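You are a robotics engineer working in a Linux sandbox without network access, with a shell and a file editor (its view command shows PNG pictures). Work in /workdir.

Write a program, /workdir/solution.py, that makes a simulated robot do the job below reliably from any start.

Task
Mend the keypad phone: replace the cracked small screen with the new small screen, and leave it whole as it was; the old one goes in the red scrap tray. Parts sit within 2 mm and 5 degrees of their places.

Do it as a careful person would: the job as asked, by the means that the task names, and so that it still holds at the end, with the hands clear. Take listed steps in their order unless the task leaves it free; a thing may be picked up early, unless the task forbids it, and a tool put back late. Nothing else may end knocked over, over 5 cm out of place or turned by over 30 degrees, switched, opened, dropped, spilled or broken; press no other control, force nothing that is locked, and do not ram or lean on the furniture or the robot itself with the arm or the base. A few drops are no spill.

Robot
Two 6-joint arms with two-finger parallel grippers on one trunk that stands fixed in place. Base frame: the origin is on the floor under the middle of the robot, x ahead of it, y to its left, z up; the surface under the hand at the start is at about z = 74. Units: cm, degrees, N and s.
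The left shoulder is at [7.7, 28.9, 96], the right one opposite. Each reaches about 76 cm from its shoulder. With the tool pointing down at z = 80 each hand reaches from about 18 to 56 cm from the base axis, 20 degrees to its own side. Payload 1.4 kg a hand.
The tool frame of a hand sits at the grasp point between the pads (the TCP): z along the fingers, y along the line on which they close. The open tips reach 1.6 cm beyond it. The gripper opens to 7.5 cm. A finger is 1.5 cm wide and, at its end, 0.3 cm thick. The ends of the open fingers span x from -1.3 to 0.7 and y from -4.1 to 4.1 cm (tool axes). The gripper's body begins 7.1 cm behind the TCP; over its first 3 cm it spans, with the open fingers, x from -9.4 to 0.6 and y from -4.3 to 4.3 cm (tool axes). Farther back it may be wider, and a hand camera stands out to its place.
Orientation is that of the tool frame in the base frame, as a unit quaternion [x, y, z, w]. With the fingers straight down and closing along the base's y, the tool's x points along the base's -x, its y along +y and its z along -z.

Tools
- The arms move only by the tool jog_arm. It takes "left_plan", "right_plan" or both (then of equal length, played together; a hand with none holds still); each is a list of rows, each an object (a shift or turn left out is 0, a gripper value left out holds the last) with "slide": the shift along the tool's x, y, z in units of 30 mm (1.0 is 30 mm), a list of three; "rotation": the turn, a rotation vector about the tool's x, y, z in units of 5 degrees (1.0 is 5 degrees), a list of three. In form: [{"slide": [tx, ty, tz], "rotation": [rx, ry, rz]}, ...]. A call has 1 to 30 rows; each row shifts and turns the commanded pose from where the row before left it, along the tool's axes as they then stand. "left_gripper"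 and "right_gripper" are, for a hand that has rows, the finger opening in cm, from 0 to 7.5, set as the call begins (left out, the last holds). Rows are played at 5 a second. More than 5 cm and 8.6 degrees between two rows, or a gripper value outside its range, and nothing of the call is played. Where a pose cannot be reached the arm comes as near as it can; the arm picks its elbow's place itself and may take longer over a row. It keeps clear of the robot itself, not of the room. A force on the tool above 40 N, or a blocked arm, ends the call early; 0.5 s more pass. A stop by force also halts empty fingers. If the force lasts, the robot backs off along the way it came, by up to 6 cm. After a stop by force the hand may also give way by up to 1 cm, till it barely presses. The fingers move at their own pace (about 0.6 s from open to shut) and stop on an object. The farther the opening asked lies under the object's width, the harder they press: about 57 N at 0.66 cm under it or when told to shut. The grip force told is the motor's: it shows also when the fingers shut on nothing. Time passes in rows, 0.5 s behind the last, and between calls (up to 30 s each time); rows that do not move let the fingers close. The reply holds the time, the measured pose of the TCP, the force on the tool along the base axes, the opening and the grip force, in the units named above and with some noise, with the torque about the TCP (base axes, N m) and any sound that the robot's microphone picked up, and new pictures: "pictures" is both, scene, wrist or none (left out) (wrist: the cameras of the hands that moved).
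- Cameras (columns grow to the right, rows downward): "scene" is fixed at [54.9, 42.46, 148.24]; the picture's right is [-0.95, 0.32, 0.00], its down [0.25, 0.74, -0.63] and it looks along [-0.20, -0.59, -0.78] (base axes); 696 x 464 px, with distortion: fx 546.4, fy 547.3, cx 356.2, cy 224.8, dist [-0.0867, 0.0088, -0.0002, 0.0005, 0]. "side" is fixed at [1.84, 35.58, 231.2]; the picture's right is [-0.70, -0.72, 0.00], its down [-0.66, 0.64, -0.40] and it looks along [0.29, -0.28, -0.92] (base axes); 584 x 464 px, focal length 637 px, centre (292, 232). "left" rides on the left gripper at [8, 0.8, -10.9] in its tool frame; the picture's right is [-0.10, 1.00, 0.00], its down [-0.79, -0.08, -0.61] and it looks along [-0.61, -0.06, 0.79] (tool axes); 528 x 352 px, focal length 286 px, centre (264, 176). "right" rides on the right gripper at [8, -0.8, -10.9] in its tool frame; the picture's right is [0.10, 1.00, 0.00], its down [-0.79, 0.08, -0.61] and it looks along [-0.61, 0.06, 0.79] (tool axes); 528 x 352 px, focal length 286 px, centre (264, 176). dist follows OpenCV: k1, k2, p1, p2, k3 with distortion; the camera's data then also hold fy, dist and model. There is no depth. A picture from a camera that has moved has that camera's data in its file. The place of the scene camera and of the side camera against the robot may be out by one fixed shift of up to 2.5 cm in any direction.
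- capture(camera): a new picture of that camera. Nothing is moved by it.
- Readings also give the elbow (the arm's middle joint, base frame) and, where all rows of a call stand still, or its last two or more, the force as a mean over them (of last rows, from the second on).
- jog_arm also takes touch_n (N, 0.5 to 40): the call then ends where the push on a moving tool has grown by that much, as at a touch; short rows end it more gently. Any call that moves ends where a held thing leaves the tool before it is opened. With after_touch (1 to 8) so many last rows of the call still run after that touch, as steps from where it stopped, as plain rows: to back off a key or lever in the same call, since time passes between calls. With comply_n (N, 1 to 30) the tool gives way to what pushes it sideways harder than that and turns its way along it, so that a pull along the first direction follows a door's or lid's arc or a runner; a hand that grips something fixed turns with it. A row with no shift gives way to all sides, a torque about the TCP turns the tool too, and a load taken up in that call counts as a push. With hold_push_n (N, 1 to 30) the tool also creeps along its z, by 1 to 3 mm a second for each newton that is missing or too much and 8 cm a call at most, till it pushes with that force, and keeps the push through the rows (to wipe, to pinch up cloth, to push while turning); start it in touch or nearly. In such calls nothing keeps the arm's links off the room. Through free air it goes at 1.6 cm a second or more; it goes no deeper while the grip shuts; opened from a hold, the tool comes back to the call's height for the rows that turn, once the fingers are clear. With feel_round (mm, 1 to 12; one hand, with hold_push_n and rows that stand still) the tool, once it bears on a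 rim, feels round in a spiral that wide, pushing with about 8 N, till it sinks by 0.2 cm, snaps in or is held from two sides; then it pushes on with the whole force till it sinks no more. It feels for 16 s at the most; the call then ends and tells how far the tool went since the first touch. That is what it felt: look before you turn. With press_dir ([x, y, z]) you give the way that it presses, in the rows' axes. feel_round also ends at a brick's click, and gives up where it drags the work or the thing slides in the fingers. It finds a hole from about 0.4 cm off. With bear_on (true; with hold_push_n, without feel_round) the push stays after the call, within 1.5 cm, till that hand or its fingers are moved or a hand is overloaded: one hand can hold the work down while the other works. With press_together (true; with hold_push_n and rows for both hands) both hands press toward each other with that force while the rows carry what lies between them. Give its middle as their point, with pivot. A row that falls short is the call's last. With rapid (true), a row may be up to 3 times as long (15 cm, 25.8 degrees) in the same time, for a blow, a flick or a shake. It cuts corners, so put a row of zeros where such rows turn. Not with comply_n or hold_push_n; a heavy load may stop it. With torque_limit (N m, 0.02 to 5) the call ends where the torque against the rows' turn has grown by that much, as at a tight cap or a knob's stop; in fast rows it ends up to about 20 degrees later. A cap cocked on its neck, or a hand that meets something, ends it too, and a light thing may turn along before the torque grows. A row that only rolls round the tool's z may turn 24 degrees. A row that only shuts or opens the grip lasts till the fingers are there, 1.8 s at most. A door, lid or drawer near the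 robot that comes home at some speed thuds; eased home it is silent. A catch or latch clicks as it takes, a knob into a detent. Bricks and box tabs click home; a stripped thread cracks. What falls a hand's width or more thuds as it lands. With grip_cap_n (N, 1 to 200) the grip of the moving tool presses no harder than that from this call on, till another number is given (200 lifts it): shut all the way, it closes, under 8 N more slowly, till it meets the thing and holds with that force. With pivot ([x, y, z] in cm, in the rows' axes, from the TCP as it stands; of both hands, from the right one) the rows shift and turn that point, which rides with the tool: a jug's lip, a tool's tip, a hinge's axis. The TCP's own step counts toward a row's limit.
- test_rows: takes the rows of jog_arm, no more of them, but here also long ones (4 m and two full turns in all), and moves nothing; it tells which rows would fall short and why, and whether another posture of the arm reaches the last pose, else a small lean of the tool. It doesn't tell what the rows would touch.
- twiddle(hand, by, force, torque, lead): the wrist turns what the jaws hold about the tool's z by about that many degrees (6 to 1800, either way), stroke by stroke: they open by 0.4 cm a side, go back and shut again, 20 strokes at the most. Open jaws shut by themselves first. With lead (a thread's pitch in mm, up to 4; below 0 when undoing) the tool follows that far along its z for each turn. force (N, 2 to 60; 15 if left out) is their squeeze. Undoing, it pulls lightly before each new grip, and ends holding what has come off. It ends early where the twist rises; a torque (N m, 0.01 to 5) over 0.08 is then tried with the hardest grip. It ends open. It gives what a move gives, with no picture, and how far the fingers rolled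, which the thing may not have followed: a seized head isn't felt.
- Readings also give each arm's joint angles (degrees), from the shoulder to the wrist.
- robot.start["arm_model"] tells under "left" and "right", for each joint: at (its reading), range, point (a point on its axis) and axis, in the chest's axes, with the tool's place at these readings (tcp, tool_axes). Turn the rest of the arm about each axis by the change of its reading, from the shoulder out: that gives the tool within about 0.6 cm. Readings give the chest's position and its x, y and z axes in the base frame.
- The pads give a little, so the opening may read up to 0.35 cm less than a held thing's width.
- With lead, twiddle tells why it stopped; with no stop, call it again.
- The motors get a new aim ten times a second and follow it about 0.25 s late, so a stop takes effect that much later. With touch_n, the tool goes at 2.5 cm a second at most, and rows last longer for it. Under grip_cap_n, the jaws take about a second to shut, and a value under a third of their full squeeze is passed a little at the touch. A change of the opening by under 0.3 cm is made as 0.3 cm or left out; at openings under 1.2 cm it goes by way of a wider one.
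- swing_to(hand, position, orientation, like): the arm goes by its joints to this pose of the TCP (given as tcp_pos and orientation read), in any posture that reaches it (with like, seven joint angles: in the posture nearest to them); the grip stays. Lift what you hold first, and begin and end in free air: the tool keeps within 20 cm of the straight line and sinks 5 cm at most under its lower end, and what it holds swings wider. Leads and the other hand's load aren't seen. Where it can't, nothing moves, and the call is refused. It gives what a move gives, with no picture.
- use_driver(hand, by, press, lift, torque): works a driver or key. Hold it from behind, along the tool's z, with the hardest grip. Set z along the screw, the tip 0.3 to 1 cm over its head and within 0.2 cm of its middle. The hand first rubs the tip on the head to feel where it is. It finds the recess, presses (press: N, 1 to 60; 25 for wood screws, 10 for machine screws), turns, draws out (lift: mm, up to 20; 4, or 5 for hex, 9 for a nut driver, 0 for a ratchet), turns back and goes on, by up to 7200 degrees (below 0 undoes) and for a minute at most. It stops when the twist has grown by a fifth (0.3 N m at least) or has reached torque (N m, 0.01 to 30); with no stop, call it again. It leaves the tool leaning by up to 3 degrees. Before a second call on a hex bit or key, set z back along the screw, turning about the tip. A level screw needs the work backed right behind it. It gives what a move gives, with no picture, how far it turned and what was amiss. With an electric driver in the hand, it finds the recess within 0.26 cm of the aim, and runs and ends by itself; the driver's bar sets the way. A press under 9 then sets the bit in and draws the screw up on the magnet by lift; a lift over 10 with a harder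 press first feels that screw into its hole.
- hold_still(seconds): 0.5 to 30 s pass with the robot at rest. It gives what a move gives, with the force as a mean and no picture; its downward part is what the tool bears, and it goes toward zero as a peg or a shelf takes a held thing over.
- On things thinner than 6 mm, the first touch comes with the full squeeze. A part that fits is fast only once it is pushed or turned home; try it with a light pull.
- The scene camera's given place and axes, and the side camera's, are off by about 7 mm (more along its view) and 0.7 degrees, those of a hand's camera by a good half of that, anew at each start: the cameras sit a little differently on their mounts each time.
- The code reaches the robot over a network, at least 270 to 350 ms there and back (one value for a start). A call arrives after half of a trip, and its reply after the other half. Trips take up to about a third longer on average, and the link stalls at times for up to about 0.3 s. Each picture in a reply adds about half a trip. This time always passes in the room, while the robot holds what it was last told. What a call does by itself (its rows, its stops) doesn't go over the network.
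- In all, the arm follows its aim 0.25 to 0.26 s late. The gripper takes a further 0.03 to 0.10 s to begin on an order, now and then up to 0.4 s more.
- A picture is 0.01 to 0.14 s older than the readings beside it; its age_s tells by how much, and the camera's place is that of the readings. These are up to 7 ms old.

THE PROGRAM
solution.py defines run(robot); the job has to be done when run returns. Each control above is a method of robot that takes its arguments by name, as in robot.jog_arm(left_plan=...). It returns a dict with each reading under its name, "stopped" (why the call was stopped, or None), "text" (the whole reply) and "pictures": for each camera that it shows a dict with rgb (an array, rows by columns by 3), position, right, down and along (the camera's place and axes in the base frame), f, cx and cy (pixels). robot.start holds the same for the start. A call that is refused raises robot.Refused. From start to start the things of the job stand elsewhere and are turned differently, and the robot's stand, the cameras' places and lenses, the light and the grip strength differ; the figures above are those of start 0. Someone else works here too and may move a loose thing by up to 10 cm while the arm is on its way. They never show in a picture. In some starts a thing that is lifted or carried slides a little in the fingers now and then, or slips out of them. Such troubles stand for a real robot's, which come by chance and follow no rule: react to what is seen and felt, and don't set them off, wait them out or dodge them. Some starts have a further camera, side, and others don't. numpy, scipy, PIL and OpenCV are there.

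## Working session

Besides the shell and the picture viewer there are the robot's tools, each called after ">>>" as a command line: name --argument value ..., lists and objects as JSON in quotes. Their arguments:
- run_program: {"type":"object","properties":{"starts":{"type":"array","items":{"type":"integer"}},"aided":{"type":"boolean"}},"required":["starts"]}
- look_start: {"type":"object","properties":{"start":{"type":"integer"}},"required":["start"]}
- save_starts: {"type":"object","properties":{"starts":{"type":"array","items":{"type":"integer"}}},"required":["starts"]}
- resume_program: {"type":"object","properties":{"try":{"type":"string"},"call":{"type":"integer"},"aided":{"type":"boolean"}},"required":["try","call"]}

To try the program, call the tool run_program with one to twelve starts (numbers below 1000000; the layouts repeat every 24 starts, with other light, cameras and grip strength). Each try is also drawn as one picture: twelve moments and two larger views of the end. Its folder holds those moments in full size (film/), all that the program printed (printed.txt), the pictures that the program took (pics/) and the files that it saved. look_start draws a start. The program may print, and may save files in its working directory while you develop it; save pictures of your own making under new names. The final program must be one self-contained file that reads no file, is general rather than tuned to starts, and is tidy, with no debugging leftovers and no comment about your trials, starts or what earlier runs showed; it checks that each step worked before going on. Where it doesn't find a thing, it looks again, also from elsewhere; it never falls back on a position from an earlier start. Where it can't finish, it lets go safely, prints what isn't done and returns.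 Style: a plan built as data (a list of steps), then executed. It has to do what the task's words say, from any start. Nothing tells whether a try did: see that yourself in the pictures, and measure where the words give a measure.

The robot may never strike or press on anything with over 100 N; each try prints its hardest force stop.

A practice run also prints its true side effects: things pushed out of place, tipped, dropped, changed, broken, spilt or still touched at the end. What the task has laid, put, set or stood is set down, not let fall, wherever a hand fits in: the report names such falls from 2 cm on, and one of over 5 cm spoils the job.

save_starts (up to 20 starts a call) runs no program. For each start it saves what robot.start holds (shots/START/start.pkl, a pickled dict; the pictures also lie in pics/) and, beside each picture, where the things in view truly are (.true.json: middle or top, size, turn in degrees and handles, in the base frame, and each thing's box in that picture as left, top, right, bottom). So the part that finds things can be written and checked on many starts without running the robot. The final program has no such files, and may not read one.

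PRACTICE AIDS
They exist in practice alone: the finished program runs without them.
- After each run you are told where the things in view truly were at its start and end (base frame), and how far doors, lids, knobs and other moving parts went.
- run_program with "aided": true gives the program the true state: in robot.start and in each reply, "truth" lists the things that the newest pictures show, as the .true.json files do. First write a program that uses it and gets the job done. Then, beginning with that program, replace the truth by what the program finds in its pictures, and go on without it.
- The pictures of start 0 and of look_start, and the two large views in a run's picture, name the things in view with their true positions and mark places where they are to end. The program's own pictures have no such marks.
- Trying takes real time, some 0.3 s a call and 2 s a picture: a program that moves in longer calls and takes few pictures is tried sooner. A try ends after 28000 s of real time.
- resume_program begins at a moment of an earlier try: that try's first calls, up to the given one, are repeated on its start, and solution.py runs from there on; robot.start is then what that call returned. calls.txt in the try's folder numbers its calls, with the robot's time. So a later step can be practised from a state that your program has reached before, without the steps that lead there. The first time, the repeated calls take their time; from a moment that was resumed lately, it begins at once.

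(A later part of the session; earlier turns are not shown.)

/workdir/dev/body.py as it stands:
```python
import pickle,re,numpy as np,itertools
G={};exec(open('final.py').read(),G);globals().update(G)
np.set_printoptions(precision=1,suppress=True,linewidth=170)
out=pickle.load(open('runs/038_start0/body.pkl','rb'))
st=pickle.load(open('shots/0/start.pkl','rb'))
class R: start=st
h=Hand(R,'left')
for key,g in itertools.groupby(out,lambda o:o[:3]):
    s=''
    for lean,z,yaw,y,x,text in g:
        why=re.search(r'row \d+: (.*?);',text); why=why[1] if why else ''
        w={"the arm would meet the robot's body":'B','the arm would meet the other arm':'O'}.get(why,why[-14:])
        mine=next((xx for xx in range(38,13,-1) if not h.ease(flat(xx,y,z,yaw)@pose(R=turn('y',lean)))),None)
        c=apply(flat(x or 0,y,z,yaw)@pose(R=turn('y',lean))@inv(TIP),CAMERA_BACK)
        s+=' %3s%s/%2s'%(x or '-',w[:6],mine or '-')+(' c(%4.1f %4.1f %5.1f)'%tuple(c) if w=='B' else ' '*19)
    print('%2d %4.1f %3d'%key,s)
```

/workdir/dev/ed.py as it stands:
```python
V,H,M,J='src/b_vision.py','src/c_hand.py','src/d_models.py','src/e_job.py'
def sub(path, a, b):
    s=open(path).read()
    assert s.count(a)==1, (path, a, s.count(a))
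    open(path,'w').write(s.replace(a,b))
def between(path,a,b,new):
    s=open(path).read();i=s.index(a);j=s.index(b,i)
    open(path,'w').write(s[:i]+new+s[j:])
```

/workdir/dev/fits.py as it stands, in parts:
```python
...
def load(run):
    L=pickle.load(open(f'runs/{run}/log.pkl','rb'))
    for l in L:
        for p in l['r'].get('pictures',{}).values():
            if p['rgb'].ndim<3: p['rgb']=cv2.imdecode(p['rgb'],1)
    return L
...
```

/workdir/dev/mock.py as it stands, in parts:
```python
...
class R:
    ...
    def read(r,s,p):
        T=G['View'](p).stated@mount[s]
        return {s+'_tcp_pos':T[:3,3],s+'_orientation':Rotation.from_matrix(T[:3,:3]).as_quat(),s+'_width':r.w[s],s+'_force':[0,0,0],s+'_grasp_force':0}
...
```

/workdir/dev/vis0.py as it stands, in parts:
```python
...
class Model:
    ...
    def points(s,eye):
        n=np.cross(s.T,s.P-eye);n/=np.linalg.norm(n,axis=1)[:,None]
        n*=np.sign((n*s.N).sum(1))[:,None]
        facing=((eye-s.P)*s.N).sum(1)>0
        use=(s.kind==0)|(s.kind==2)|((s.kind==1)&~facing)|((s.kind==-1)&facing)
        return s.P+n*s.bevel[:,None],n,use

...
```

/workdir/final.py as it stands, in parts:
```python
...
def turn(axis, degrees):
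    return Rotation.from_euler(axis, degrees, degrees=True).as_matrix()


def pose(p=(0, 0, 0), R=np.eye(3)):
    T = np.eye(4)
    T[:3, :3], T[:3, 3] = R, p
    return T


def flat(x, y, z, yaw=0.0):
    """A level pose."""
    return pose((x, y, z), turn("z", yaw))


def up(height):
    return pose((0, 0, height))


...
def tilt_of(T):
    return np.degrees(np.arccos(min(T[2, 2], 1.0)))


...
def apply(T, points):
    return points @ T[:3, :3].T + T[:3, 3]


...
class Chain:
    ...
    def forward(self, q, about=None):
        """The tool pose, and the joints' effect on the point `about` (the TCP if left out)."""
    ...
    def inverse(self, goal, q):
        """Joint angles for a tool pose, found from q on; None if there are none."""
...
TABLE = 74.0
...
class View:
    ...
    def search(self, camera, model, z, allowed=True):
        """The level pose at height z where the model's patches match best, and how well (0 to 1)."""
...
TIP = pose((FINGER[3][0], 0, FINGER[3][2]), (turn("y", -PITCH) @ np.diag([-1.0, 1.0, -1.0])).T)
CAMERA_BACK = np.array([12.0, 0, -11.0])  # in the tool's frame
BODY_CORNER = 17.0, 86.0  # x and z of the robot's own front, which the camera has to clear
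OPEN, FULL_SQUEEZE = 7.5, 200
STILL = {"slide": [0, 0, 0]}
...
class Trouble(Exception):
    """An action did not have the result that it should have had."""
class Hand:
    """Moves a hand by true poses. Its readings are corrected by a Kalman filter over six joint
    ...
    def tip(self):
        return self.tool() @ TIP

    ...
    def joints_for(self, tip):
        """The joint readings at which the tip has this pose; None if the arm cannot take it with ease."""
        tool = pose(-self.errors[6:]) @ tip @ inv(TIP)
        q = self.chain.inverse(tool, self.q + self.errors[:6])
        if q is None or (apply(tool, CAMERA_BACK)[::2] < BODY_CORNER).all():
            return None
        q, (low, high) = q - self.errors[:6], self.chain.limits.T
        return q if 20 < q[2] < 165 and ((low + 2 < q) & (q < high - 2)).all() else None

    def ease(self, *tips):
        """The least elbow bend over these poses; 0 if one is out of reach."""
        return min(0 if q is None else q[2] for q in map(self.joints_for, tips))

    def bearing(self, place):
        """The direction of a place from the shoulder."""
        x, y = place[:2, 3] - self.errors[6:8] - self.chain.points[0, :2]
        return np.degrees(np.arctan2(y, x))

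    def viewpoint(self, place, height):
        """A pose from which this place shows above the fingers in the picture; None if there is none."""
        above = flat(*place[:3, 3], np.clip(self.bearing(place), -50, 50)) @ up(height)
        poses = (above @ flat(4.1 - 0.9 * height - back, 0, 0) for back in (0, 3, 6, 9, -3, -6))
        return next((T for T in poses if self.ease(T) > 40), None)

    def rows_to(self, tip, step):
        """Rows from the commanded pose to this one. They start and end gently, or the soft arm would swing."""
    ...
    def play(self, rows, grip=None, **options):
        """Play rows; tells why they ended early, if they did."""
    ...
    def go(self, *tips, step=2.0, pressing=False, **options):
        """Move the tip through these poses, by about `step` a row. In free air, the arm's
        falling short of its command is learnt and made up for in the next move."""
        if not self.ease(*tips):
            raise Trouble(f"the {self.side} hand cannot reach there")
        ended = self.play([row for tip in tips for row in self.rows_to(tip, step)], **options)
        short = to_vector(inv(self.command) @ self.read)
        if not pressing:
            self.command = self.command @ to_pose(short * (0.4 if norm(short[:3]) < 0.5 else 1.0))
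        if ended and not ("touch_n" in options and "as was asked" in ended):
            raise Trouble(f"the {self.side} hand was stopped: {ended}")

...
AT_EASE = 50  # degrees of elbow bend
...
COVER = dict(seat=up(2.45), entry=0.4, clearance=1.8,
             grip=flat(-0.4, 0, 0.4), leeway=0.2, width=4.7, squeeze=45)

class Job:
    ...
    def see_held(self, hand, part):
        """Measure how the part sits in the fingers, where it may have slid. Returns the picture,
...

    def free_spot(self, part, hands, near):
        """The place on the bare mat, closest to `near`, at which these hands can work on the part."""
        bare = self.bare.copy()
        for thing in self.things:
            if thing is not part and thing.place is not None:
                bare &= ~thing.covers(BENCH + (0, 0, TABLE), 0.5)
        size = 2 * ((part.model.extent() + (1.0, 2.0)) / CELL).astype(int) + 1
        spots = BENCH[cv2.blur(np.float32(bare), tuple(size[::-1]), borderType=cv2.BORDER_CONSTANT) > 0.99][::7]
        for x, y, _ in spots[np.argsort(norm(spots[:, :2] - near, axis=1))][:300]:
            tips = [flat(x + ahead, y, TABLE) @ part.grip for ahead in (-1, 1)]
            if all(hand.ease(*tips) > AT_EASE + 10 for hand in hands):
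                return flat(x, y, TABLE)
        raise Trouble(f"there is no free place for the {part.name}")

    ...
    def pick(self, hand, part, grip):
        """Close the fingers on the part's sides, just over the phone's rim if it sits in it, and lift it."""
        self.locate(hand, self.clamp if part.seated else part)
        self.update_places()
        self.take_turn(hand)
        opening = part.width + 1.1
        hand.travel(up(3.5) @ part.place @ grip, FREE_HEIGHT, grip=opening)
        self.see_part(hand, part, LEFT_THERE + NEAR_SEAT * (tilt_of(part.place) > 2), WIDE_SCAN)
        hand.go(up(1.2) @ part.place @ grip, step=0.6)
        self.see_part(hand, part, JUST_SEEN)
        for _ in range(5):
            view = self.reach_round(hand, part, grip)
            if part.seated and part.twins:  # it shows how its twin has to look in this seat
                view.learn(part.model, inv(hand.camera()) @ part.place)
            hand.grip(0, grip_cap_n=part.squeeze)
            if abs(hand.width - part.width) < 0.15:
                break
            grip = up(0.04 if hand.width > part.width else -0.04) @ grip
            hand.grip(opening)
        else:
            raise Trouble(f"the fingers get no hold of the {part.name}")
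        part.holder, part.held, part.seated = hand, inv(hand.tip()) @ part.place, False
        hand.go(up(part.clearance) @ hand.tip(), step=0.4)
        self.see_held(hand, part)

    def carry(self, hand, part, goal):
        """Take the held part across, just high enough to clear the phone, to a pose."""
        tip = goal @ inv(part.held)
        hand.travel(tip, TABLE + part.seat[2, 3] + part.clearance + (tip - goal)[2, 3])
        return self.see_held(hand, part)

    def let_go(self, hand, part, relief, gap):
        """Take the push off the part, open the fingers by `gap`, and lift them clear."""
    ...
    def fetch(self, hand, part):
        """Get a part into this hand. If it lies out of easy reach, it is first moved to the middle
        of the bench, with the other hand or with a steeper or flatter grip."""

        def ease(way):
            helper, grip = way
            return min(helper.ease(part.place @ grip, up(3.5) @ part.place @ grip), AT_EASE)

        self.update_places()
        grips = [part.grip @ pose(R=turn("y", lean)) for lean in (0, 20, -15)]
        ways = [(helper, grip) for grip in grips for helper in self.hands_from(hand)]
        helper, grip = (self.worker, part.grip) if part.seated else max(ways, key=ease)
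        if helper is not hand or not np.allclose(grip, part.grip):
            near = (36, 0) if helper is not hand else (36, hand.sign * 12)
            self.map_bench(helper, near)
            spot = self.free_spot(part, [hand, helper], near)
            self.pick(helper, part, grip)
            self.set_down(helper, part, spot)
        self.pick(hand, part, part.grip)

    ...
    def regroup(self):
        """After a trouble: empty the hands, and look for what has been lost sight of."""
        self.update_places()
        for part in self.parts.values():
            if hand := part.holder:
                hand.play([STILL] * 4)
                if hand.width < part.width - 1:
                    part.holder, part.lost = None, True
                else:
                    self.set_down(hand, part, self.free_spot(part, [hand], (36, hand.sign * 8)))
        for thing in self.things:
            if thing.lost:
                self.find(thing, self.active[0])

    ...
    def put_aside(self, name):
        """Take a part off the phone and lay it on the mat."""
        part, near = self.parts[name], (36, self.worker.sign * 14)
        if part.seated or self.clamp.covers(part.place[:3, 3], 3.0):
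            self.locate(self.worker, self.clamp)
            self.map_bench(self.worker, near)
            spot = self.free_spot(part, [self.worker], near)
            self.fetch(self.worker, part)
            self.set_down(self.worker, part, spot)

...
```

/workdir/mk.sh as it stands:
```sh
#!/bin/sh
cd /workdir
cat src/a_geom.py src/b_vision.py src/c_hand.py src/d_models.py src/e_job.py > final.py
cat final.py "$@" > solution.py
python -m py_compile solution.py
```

```bash
cd /workdir && python - <<'E'
exec(open('dev/ed.py').read())
sub(H,'''BODY_CORNER = 17.0, 86.0  # x and z of the robot's own front, which the camera has to clear
''','''# What has to be kept clear of the robot itself.
BODY_CORNER = 16.5, 86.0  # the camera stays ahead of this x or over this z,
SHOULDER_RADIUS = 7.5  # and this far from the shoulder;
NEAREST = 21.5  # the TCP stays ahead of this x
''')
between(H,'        tool = pose(-self.errors[6:]) @ tip @ inv(TIP)','    def ease(','''        q = self.chain.inverse(pose(-self.errors[6:]) @ tip @ inv(TIP), self.q + self.errors[:6])
        if q is None:
            return None
        q, (low, high) = q - self.errors[:6], self.chain.limits.T
        tool = self.chain.forward(q)[0]
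        camera = apply(tool, CAMERA_BACK)
        clear = (tool[0, 3] > NEAREST and (camera[::2] > BODY_CORNER).any()
                 and norm(camera - self.chain.points[0]) > SHOULDER_RADIUS)
        return q if clear and 20 < q[2] < 165 and ((low + 2 < q) & (q < high - 2)).all() else None

''')
between(H,'        """A pose from which this place shows','        return next((T for T in poses','''        """A pose from which this place shows above the fingers in the picture; None if there is none.
        A place close to the robot is seen more steeply, and a distant one from farther back."""
        centre = flat(*place[:3, 3], np.clip(self.bearing(place), -50, 50))
        poses = (centre @ pose(R=turn("y", lean)) @ flat(4.1 - 0.9 * height - back, 0, height)
                 for lean, back in ((0, 0), (18, 0), (32, 0), (0, 3), (0, 6), (0, 9)))
''')
sub(H,'''        if ended and not ("touch_n" in options and "as was asked" in ended):
''','''        if ended and "robot's body" in self.reply["text"]:  # step away, or the next move would be cut short too
            self.play([{"slide": list(self.read[:3, :3].T @ (1.0, 0, 0.3))}])
            self.command = self.read
        if ended and not ("touch_n" in options and "as was asked" in ended):
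''')
sub(J,'grip=flat(-0.4, 0, 0.4), leeway=0.2,','grip=flat(-0.4, 0, 0.52), leeway=0.14,')
sub(J,'''    def free_spot(self, part, hands, near):
        """The place on the bare mat, closest to `near`, at which these hands can work on the part."""''','''    def free_spot(self, part, near, *ways):
        """The place on the bare mat, closest to `near`, at which each of these hands can take its grip on the part."""''')
sub(J,'''            tips = [flat(x + ahead, y, TABLE) @ part.grip for ahead in (-1, 1)]
            if all(hand.ease(*tips) > AT_EASE + 10 for hand in hands):
''','''            places = [flat(x + ahead, y, TABLE) for ahead in (-1, 1)]
            if all(hand.ease(*(places @ grip)) > AT_EASE + 10 for hand, grip in ways):
''')
sub(J,'spot = self.free_spot(part, [hand, helper], near)','spot = self.free_spot(part, near, (hand, part.grip), (helper, grip))')
sub(J,'self.free_spot(part, [hand], (36, hand.sign * 8))','self.free_spot(part, (36, hand.sign * 8), (hand, part.grip))')
sub(J,'self.free_spot(part, [self.worker], near)','self.free_spot(part, near, (self.worker, part.grip))')
sub(J,'for lean in (0, 20, -15)]','for lean in (0, 22, -15, 30)]')
between(J,'        part.holder, part.held, part.seated = hand, inv(hand.tip()) @ part.place, False','    def carry(','''        start, seated = hand.tip(), part.seated
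        part.holder, part.held, part.seated = hand, inv(start) @ part.place, False
        hand.go(up(part.clearance) @ start, step=0.4, pressing=True)
        if (hand.tip() - start)[2, 3] < 0.45 * part.clearance:  # the fingers have caught what lies under it too
            hand.go(start, step=0.4, pressing=True)
            self.let_go(hand, part, 0, 1.1)
            part.seated, part.grip = seated, up(part.leeway / 2) @ part.grip
            raise Trouble(f"the {part.name} does not come free")
        self.see_held(hand, part)

''')
E
./mk.sh && cp final_v034.py solution.py; awk 'length>120' final.py; python dev/body.py | sed 's/ c([^)]*)//g; s/   */  /g'
cat > dev/near.py <<'E'
import pickle,numpy as np
G={};exec(open('final.py').read(),G);globals().update(G)
st=pickle.load(open('shots/0/start.pkl','rb'))
class R: start=st
h=Hand(R,'left')
print('elbow for grips (0,22,-15,30) / view pitch at heights 7,9.2,13.2,15.2,18')
for y in (-10,-5,0,5,10,15,20,25,30):
    s='%3d '%y
    for x in (24,26,28,31,34,37,40):
        p=flat(x,y,74)
        e=[h.ease(p@flat(-.4,0,.3)@pose(R=turn('y',l)),up(3.5)@p@flat(-.4,0,.3)@pose(R=turn('y',l))) for l in (0,22,-15,30)]
        v=[h.viewpoint(p,k) for k in (7,9.2,13.2,15.2,18)]
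        s+=' '.join('%3d'%k for k in e)+'/'+''.join('-' if k is None else str(int(tilt_of(k)//10)) for k in v)+' |'
    print(s)
E
python dev/near.py
```

```text
 0 74.4 -50  25B/26  25B/26  25B/26  25B/26  25B/26
 0 74.4 -25  29B/30  29B/30  28B/30  29B/30  29B/30
 0 74.4  0  30B/31  30B/31  30B/31  30B/31  30B/31
 0 78.0 -50  23B/26  23B/26  23B/26  23B/26  23B/26
 0 78.0 -25  25B/30  25B/30  25B/30  26B/30  27B/30
 0 78.0  0  24B/31  28B/31  28B/31  28B/31  26B/31
 0 82.0 -50  21B/21  21B/21  21B/21  21B/22  21B/21
 0 82.0 -25  19B/21  19B/21  19B/21  22B/26  20B/25
 0 82.0  0  17B/21  17B/21  17B/21  17B/21  25B/28
 0 86.0 -50  17B/21  17B/21  17B/21  20B/23  18B/21
 0 86.0 -25  16B/21  15B/21  15B/21  24B/26  22B/25
 0 86.0  0  15B/21  14B/21  -/21  14B/21  26B/28
 0 90.0 -50  -/21  -/21  -/21  20B/21  17B/21
 0 90.0 -25  -/21  -/21  -/21  22B/24  21B/23
 0 90.0  0  -/21  -/21  -/21  -/21  25B/26
 0 94.0 -50  -/21  -/21  -/21  17B/21  15B/21
 0 94.0 -25  -/21  -/21  -/21  -/21  18B/21
 0 94.0  0  -/21  -/21  -/21  -/21  21B/21
20 74.4 -20  18B/21  18B/21  18B/21  19B/21  19B/21
20 74.4  0  16B/21  16B/21  16B/21  19B/21  20B/22
20 74.4  20  18B/21  18B/21  18B/21  18B/21  20B/21
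20 78.0 -20  18B/21  18B/21  18B/21  18B/21  19B/24
20 78.0  0  16B/21  16B/21  16B/21  16B/21  20B/25
20 78.0  20  18B/21  18B/21  18B/21  18B/21  18B/21
20 82.0 -20  18B/21  18B/21  18B/21  19B/21  21B/24
20 82.0  0  16B/21  16B/21  16B/21  16B/21  22B/25
20 82.0  20  18B/21  18B/21  18B/21  18B/21  21B/21
35 74.4 -20  38 the s/38  17B/20  17B/20  17B/20  17B/20
35 74.4  0  38 the s/38  15B/20  15B/20  15B/20  16B/21
35 74.4  20  17B/20  17B/20  17B/20  17B/20  17B/20
35 78.0 -20  38 the s/38  17B/20  17B/20  17B/20  17B/21
35 78.0  0  38 the s/38  16B/20  16B/20  16B/20  18B/21
35 78.0  20  17B/20  17B/20  17B/20  17B/20  17B/20
35 82.0 -20  38 the s/38  17B/20  17B/20  17B/20  18B/20
35 82.0  0  38 the s/38  16B/20  16B/20  16B/20  18B/20
35 82.0  20  17B/20  17B/20  17B/20  17B/20  18B/20
elbow for grips (0,22,-15,30) / view pitch at heights 7,9.2,13.2,15.2,18
-10   0  75   0  68/011-- |  0  71   0  62/00111 |  0  66   0  55/00001 |  0  56   0  42/00000 | 75  44  89   0/00000 | 69   0  84   0/00000 | 60   0  79   0/00000 |
 -5   0  91   0  85/011-- |  0  88   0  80/00111 |  0  83   0  75/00001 |  0  76   0  66/00000 | 92  67 104  54/00000 | 86  56 100  37/00000 | 79  40  95   0/00000 |
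  0   0 105   0  99/0113- |  0 101   0  94/00111 |  0  97   0  89/00001 |  0  90   0  81/00000 |105  82 117  72/00000 | 99  73 113  60/00000 | 93  62 108  45/00000 |
  5   0 116   0 110/0113- |  0 112   0 105/00111 |  0 108   0 101/00001 |  0 101   0  93/00000 |116  94 129  84/00000 |111  85 124  74/00000 |104  76 119  62/00000 |
 10   0 126   0 119/01133 |  0 122   0 115/00111 |  0 117   0 110/00111 |  0 111   0 102/00001 |126 103 139  94/00000 |120  95 134  84/00000 |113  86 129  74/00000 |
 15   0 133   0 126/11133 |  0 129   0 122/01111 |  0 125   0 117/01111 |  0 118   0 109/00111 |134 110 148 101/00000 |127 102 142  92/00000 |120  93 136  82/00000 |
 20   0 139   0 132/11333 |  0 135   0 127/11113 |  0 130   0 122/01111 |  0 123   0 115/01111 |139 115 155 106/00111 |133 107 148  97/00000 |126  98 142  87/00000 |
 25   0 143   0 136/33333 |  0 138   0 131/11113 |  0 134   0 126/11111 |  0 126   0 118/01111 |143 119 159 109/00111 |136 110 152 100/00000 |129 101 146  90/00000 |
 30   0   0   0 137/33333 |  0 140   0 132/13113 |  0 135   0 127/11111 |  0 127   0 119/01111 |144 120 161 110/00111 |137 111 154 101/00010 |130 102 147  91/00000 |
```

```bash
cd /workdir && ./mk.sh dev/spy.py
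```

```text
(no output)
```

>>> run_program --starts '[239,236,241,242,217]'

```text
start 239: the program ran to its end; ended at 367 s after 230 calls; force stops 0; side effects: none; picture: runs/039_start239/film.png
truly, at the start (base frame, cm): new small screen middle [48.8, 19.7, 75.3], turned -64.0 degrees; steel carrier middle [51.0, 4.0, 76.9], turned -90.0 degrees; keypad middle [48.4, 4.0, 77.4], turned -90.0 degrees; keypad phone body middle [51.0, 4.0, 76.3], turned -90.0 degrees; blue phone cover middle [51.0, 4.0, 77.0], turned -90.0 degrees; cracked small screen middle [53.6, 4.0, 76.8], turned -90.0 degrees; red scrap tray top [48.9, -16.8, 74.4], turned -118.0 degrees; red scrap tray middle [48.9, -16.8, 74.5], turned -118.0 degrees; blue parts tray middle [48.8, 19.7, 74.5], turned -64.0 degrees; phone clamp middle [51.0, 4.0, 75.2], turned -90.0 degrees
truly, at the end (base frame, cm): new small screen middle [53.6, 4.0, 76.8], turned -90.0 degrees; steel carrier middle [51.0, 4.0, 76.9], turned -90.0 degrees; keypad middle [48.4, 4.0, 77.4], turned -90.0 degrees; keypad phone body middle [51.0, 4.0, 76.3], turned -90.0 degrees; blue phone cover middle [51.0, 4.0, 77.0], turned -90.0 degrees; cracked small screen middle [48.9, -16.9, 74.6], turned -76.0 degrees; red scrap tray top [48.9, -16.8, 74.4], turned -118.0 degrees; blue parts tray middle [48.8, 19.7, 74.5], turned -64.0 degrees; red scrap tray middle [48.9, -16.8, 74.5], turned -118.0 degrees; phone clamp middle [51.0, 4.0, 75.2], turned -90.0 degrees
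take the carrier off with the keypad on it: the left hand was stopped: stopped in row 9 (left hand): the held thing left the tool; the commanded pose is now the measured one
The phone is mended.

start 236: the program ran to its end; ended at 353 s after 226 calls; force stops 0; side effects: none; picture: runs/039_start236/film.png
truly, at the start (base frame, cm): new small screen middle [43.9, 15.8, 75.3], turned -73.0 degrees; steel carrier middle [51.0, -6.0, 76.9], turned -90.0 degrees; keypad middle [48.4, -6.0, 77.4], turned -90.0 degrees; keypad phone body middle [51.0, -6.0, 76.3], turned -90.0 degrees; blue phone cover middle [51.0, -6.0, 77.0], turned -90.0 degrees; cracked small screen middle [53.6, -6.0, 76.8], turned -90.0 degrees; red scrap tray top [48.6, -31.1, 74.4], turned -62.0 degrees; blue parts tray middle [43.9, 15.8, 74.5], turned -73.0 degrees; phone clamp middle [51.0, -6.0, 75.2], turned -90.0 degrees; red scrap tray middle [48.6, -31.1, 74.5], turned -62.0 degrees
truly, at the end (base frame, cm): new small screen middle [53.6, -6.0, 76.8], turned -90.0 degrees; steel carrier middle [51.0, -6.0, 76.9], turned -90.0 degrees; keypad middle [48.4, -6.0, 77.4], turned -90.0 degrees; keypad phone body middle [51.0, -6.0, 76.3], turned -90.0 degrees; blue phone cover middle [51.0, -6.0, 77.0], turned -90.0 degrees; cracked small screen middle [48.5, -31.2, 74.6], turned -90.0 degrees; red scrap tray top [48.6, -31.1, 74.4], turned -62.0 degrees; blue parts tray middle [43.9, 15.8, 74.5], turned -73.0 degrees; red scrap tray middle [48.6, -31.1, 74.5], turned -62.0 degrees; phone clamp middle [51.0, -6.0, 75.2], turned -90.0 degrees
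fit the new screen: the new screen is not where it was
The phone is mended.

start 241: the program ran to its end; ended at 347 s after 215 calls; force stops 0; side effects: none; picture: runs/039_start241/film.png
truly, at the start (base frame, cm): new small screen middle [45.0, 26.5, 75.3], turned -54.0 degrees; steel carrier middle [51.0, 4.0, 76.9], turned -90.0 degrees; keypad middle [48.4, 4.0, 77.4], turned -90.0 degrees; keypad phone body middle [51.0, 4.0, 76.3], turned -90.0 degrees; blue phone cover middle [51.0, 4.0, 77.0], turned -90.0 degrees; cracked small screen middle [53.6, 4.0, 76.8], turned -90.0 degrees; red scrap tray top [49.3, -20.8, 74.4], turned -79.0 degrees; blue parts tray middle [45.0, 26.5, 74.5], turned -54.0 degrees; phone clamp middle [51.0, 4.0, 75.2], turned -90.0 degrees; red scrap tray middle [49.3, -20.8, 74.5], turned -79.0 degrees; keypad phone leaflet middle [74.5, 10.6, 87.3], turned -87.0 degrees
truly, at the end (base frame, cm): new small screen middle [53.6, 4.0, 76.8], turned -90.0 degrees; steel carrier middle [51.0, 4.0, 76.9], turned -90.0 degrees; keypad middle [48.4, 4.0, 77.4], turned -90.0 degrees; keypad phone body middle [51.0, 4.0, 76.3], turned -90.0 degrees; blue phone cover middle [51.0, 4.0, 77.0], turned -90.0 degrees; cracked small screen middle [49.4, -21.0, 74.6], turned -78.0 degrees; red scrap tray top [49.3, -20.8, 74.4], turned -79.0 degrees; blue parts tray middle [45.0, 26.5, 74.5], turned -54.0 degrees; red scrap tray middle [49.3, -20.8, 74.5], turned -79.0 degrees; phone clamp middle [51.0, 4.0, 75.2], turned -90.0 degrees
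The phone is mended.

start 242: the program ran to its end; ended at 350 s after 235 calls; force stops 0; side effects: none; picture: runs/039_start242/film.png
truly, at the start (base frame, cm): new small screen middle [48.9, 16.2, 75.3], turned -94.0 degrees; steel carrier middle [51.0, -6.0, 76.9], turned -90.0 degrees; keypad middle [48.4, -6.0, 77.4], turned -90.0 degrees; keypad phone body middle [51.0, -6.0, 76.3], turned -90.0 degrees; blue phone cover middle [51.0, -6.0, 77.0], turned -90.0 degrees; cracked small screen middle [53.6, -6.0, 76.8], turned -90.0 degrees; red scrap tray top [50.2, -19.8, 74.4], turned -78.0 degrees; red scrap tray middle [50.2, -19.8, 74.5], turned -78.0 degrees; phone clamp middle [51.0, -6.0, 75.2], turned -90.0 degrees; blue parts tray middle [48.9, 16.2, 74.5], turned -94.0 degrees
truly, at the end (base frame, cm): new small screen middle [53.6, -6.0, 76.8], turned -90.0 degrees; steel carrier middle [51.0, -6.0, 76.9], turned -90.0 degrees; keypad middle [48.4, -6.0, 77.4], turned -90.0 degrees; keypad phone body middle [51.0, -6.0, 76.3], turned -90.0 degrees; blue phone cover middle [51.0, -6.0, 77.0], turned -90.0 degrees; cracked small screen middle [50.4, -19.9, 74.6], turned -76.0 degrees; red scrap tray top [50.2, -19.8, 74.4], turned -78.0 degrees; red scrap tray middle [50.2, -19.8, 74.5], turned -78.0 degrees; blue parts tray middle [48.9, 16.2, 74.5], turned -94.0 degrees; phone clamp middle [51.0, -6.0, 75.2], turned -90.0 degrees
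The phone is mended.

start 217: the program ran to its end; ended at 317 s after 211 calls; force stops 0; side effects: none; picture: runs/039_start217/film.png
truly, at the start (base frame, cm): new small screen middle [45.0, 26.5, 75.3], turned -54.0 degrees; steel carrier middle [51.0, 4.0, 76.9], turned -90.0 degrees; keypad middle [48.4, 4.0, 77.4], turned -90.0 degrees; keypad phone body middle [51.0, 4.0, 76.3], turned -90.0 degrees; blue phone cover middle [51.0, 4.0, 77.0], turned -90.0 degrees; cracked small screen middle [53.6, 4.0, 76.8], turned -90.0 degrees; red scrap tray top [49.3, -20.8, 74.4], turned -79.0 degrees; blue parts tray middle [45.0, 26.5, 74.5], turned -54.0 degrees; phone clamp middle [51.0, 4.0, 75.2], turned -90.0 degrees; red scrap tray middle [49.3, -20.8, 74.5], turned -79.0 degrees
truly, at the end (base frame, cm): new small screen middle [53.6, 4.0, 76.8], turned -90.0 degrees; steel carrier middle [51.0, 4.0, 76.9], turned -90.0 degrees; keypad middle [48.4, 4.0, 77.4], turned -90.0 degrees; keypad phone body middle [51.0, 4.0, 76.3], turned -90.0 degrees; blue phone cover middle [51.0, 4.0, 77.0], turned -90.0 degrees; cracked small screen middle [49.5, -20.9, 74.6], turned -78.0 degrees; red scrap tray top [49.3, -20.8, 74.4], turned -79.0 degrees; blue parts tray middle [45.0, 26.5, 74.5], turned -54.0 degrees; red scrap tray middle [49.3, -20.8, 74.5], turned -79.0 degrees; phone clamp middle [51.0, 4.0, 75.2], turned -90.0 degrees
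The phone is mended.
```

```bash
cd /workdir && grep -H "left the tool\|left the fingers\|turned in the" runs/*/printed.txt | cut -c1-170; echo; cat dev/moved.py; echo; grep -n -B12 -A12 TROUBLE runs/039_start239/trace.txt | cut -c1-170; python - <<'E'
import glob,re,numpy as np
# slides of held parts between two consecutive pictures
for f in sorted(glob.glob('runs/0[23]*/trace.txt')):
    prev=None
    for l in open(f):
        if 'grip ' in l: prev=None
        m=re.search(r'held (.*?) \d\.\d\d +\[(.*?)\]',l)
        if m:
            v=np.array(m[2].split(),float)
            if prev is not None and (np.abs(v-prev)[:3].max()>.15 or np.abs(v-prev)[3:].max()>2.5): print(f.split('/')[1],l.split()[0],m[1],(v-prev).round(2))
            prev=v
E
```

```text
runs/011_start23/printed.txt:<run_path>.Trouble: the left hand was stopped: stopped in row 4 (left hand): the held thing left the tool; the commanded pose is now the meas
runs/016_start11/printed.txt:put the carrier and the keypad back: the right hand was stopped: stopped in row 8 (right hand): the held thing left the tool; the commanded p
runs/019_start24/printed.txt:take the carrier off with the keypad on it: the right hand was stopped: stopped in row 5 (right hand): the held thing left the tool; the comm
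runs/019_start29/printed.txt:put the carrier and the keypad back: the carrier has turned in the fingers
runs/020_start24/printed.txt:125.8 [43.57, -7.13, 80.48] 0.47 0.1 stopped in row 5 (right hand): the held thing left the tool; the commanded pose is now the measured one
runs/024_start48/printed.txt:put the carrier and the keypad back: the right hand was stopped: stopped in row 4 (right hand): the held thing left the tool; the commanded p
runs/024_start50/printed.txt:put the carrier and the keypad back: the right hand was stopped: stopped in row 6 (right hand): the held thing left the tool; the commanded p
runs/025_start44/printed.txt:put the carrier and the keypad back: the right hand was stopped: stopped in row 3 (right hand): the held thing left the tool; the commanded p
runs/026_start64/printed.txt:put the carrier and the keypad back: the carrier has turned in the fingers
runs/032_start189/printed.txt:put the carrier and the keypad back: the left hand was stopped: stopped in row 8 (left hand): the held thing left the tool; the commanded po
runs/034_start220/printed.txt:take the carrier off with the keypad on it: the left hand was stopped: stopped in row 7 (left hand): the held thing left the tool; the comma
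runs/035_start224/printed.txt:take the carrier off with the keypad on it: the right hand was stopped: stopped in row 8 (right hand): the held thing left the tool; the com
runs/039_start239/printed.txt:take the carrier off with the keypad on it: the left hand was stopped: stopped in row 9 (left hand): the held thing left the tool; the comma

import sys,pickle
for run in sys.argv[2:]:
    L=pickle.load(open(f'runs/{run}/log.pkl','rb'))
    last={}
    for k,l in enumerate(L,1):
        for t in l['r'].get('truth',[]):
            if 'centre' in t and any(t['name'].startswith(w) for w in sys.argv[1].split(',')):
                v=(t['centre'],t['yaw']+90,t['tilt'])
                if last.get(t['name'],(None,0))[0]!=v: print(run,k,t['name'],v,'(last seen %s)'%last.get(t['name'],(0,0))[1])
                last[t['name']]=v,k

46-#45 see cover 1.00 tip [-0.06  0.02  3.42  0.19  0.09 -0.05] at [35.89 13.93 73.98 -0.   -0.    0.08] 
47-#47 free [35.25  6.75]
48-#47 == pick left carrier 
49-#49 see phone 0.82  at [51.36  3.77 74.   -0.02  0.01 -0.5 ] tip/carrier [0.03 0.14 3.4 ] 
50-#51 see phone 0.80  tip/carrier [-0.04  0.04  1.29] 
51-#53 see phone 0.94  tip/carrier [ 0.02 -0.02  0.14] 
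52-#55 see phone 0.93  tip/carrier [-0.    0.04 -0.09] 
53-#57 see phone 0.96  tip/carrier [-0.01 -0.05  0.  ] 
54-#58 grip 3.95 51.3
55-#60 held carrier 0.89  [ 0.03 -0.03  0.05 -0.2   0.14  0.06] w 3.95 
56-#60 == set_down left carrier 
57-#61    TEXT ['stopped in row 9 (left hand): the held thing left the tool; the commanded pose is now the '] [1.2, -0.8, -0.9]
58:#61 !!TROUBLE the left hand was stopped: stopped in row 9 (left hand): the held thing left the tool; the commanded pose is now the measured one
59-#62 == find carrier left
60-#64 spot left carrier [41.25  5.5  75.2  -6.  ]
61-#66 spot left carrier [41.75  5.   74.   -6.  ]
62-#66 see carrier 0.71 tip [ -1.33   1.57   9.33  -0.5   13.56 -34.14] at [ 41.89   5.71  75.08  -3.17 -12.46  -1.19] 
63-#66   framed 1.00
64-#66 identify carrier True need 0.8
65-#68 free [34.25 -0.75]
66-#68 == pick left carrier 
67-#70 see carrier 0.67 tip [ 1.67 -0.34  2.95 -2.44  3.9  -2.77] at [ 40.83   5.99  74.91  -1.04 -15.61   1.5 ] 
68-#72 see carrier 0.65 tip [ 0.3   0.03  1.15 -0.27  0.78 -0.08] at [ 40.83   5.99  74.91  -1.03 -15.62   1.5 ] 
69-#74 see carrier 0.61 tip [-0.02  0.08  0.04  0.03  0.29  0.14] at [ 40.82   5.99  74.91  -1.03 -15.62   1.48] 
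70-#75 grip 3.97 50.8
```

```bash
cd /workdir && ls && cat mk.sh && wc -l src/* && ls dev
```

```text
__pycache__
dev
final.py
final_v034.py
lay.py
mk.sh
pics
runs
shots
solution.py
src
src_v034
start0
#!/bin/sh
cd /workdir
cat src/a_geom.py src/b_vision.py src/c_hand.py src/d_models.py src/e_job.py > final.py
cat final.py "$@" > solution.py
python -m py_compile solution.py
  103 src/a_geom.py
  251 src/b_vision.py
  194 src/c_hand.py
   75 src/d_models.py
  507 src/e_job.py
 1130 total
D1.pkl
D2.pkl
D3.pkl
F.pkl
ba.py
bare.py
base0.py
body.py
bundle.py
cams.npy
cams.py
carrier.pkl
cedges.py
cedges2.py
cedges3.py
cedges4.py
collect.py
cols.npy
drop.py
e1.py
e2.py
e3.py
ease.py
ed.py
elbow.py
evalsearch.py
evalspot.py
evalspot.txt
evs2.py
evs3.py
far.pkl
film.py
final_024.py
final_before_tidy.py
fit1.py
fits.py
fric.py
ins.py
kin.py
like.py
lst.py
mock.py
mock_034_start212.txt
mock_034_start220.txt
mock_035_start230.txt
mock_035_start231.txt
mock_035_start235.txt
mock_log.pkl
mock_trace.txt
mont.py
moved.py
near.py
off.py
ortho.py
p_body.py
p_reach.py
p_settle.py
pm.py
replay.py
rng.py
shares.py
slide.py
spot_cover.pkl
spot_new_screen.pkl
spot_phone.pkl
spot_scrap_tray.pkl
spy.py
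src_before_tidy
srch.py
still.py
t1.py
t10.py
t11.py
t12.py
t2.py
t3.py
t4.py
t5.py
t6.py
t7.py
t8.py
t9.py
teach.py
vis0.py
x0.py
x1.py
x2.py
x3.py
x4.py
```

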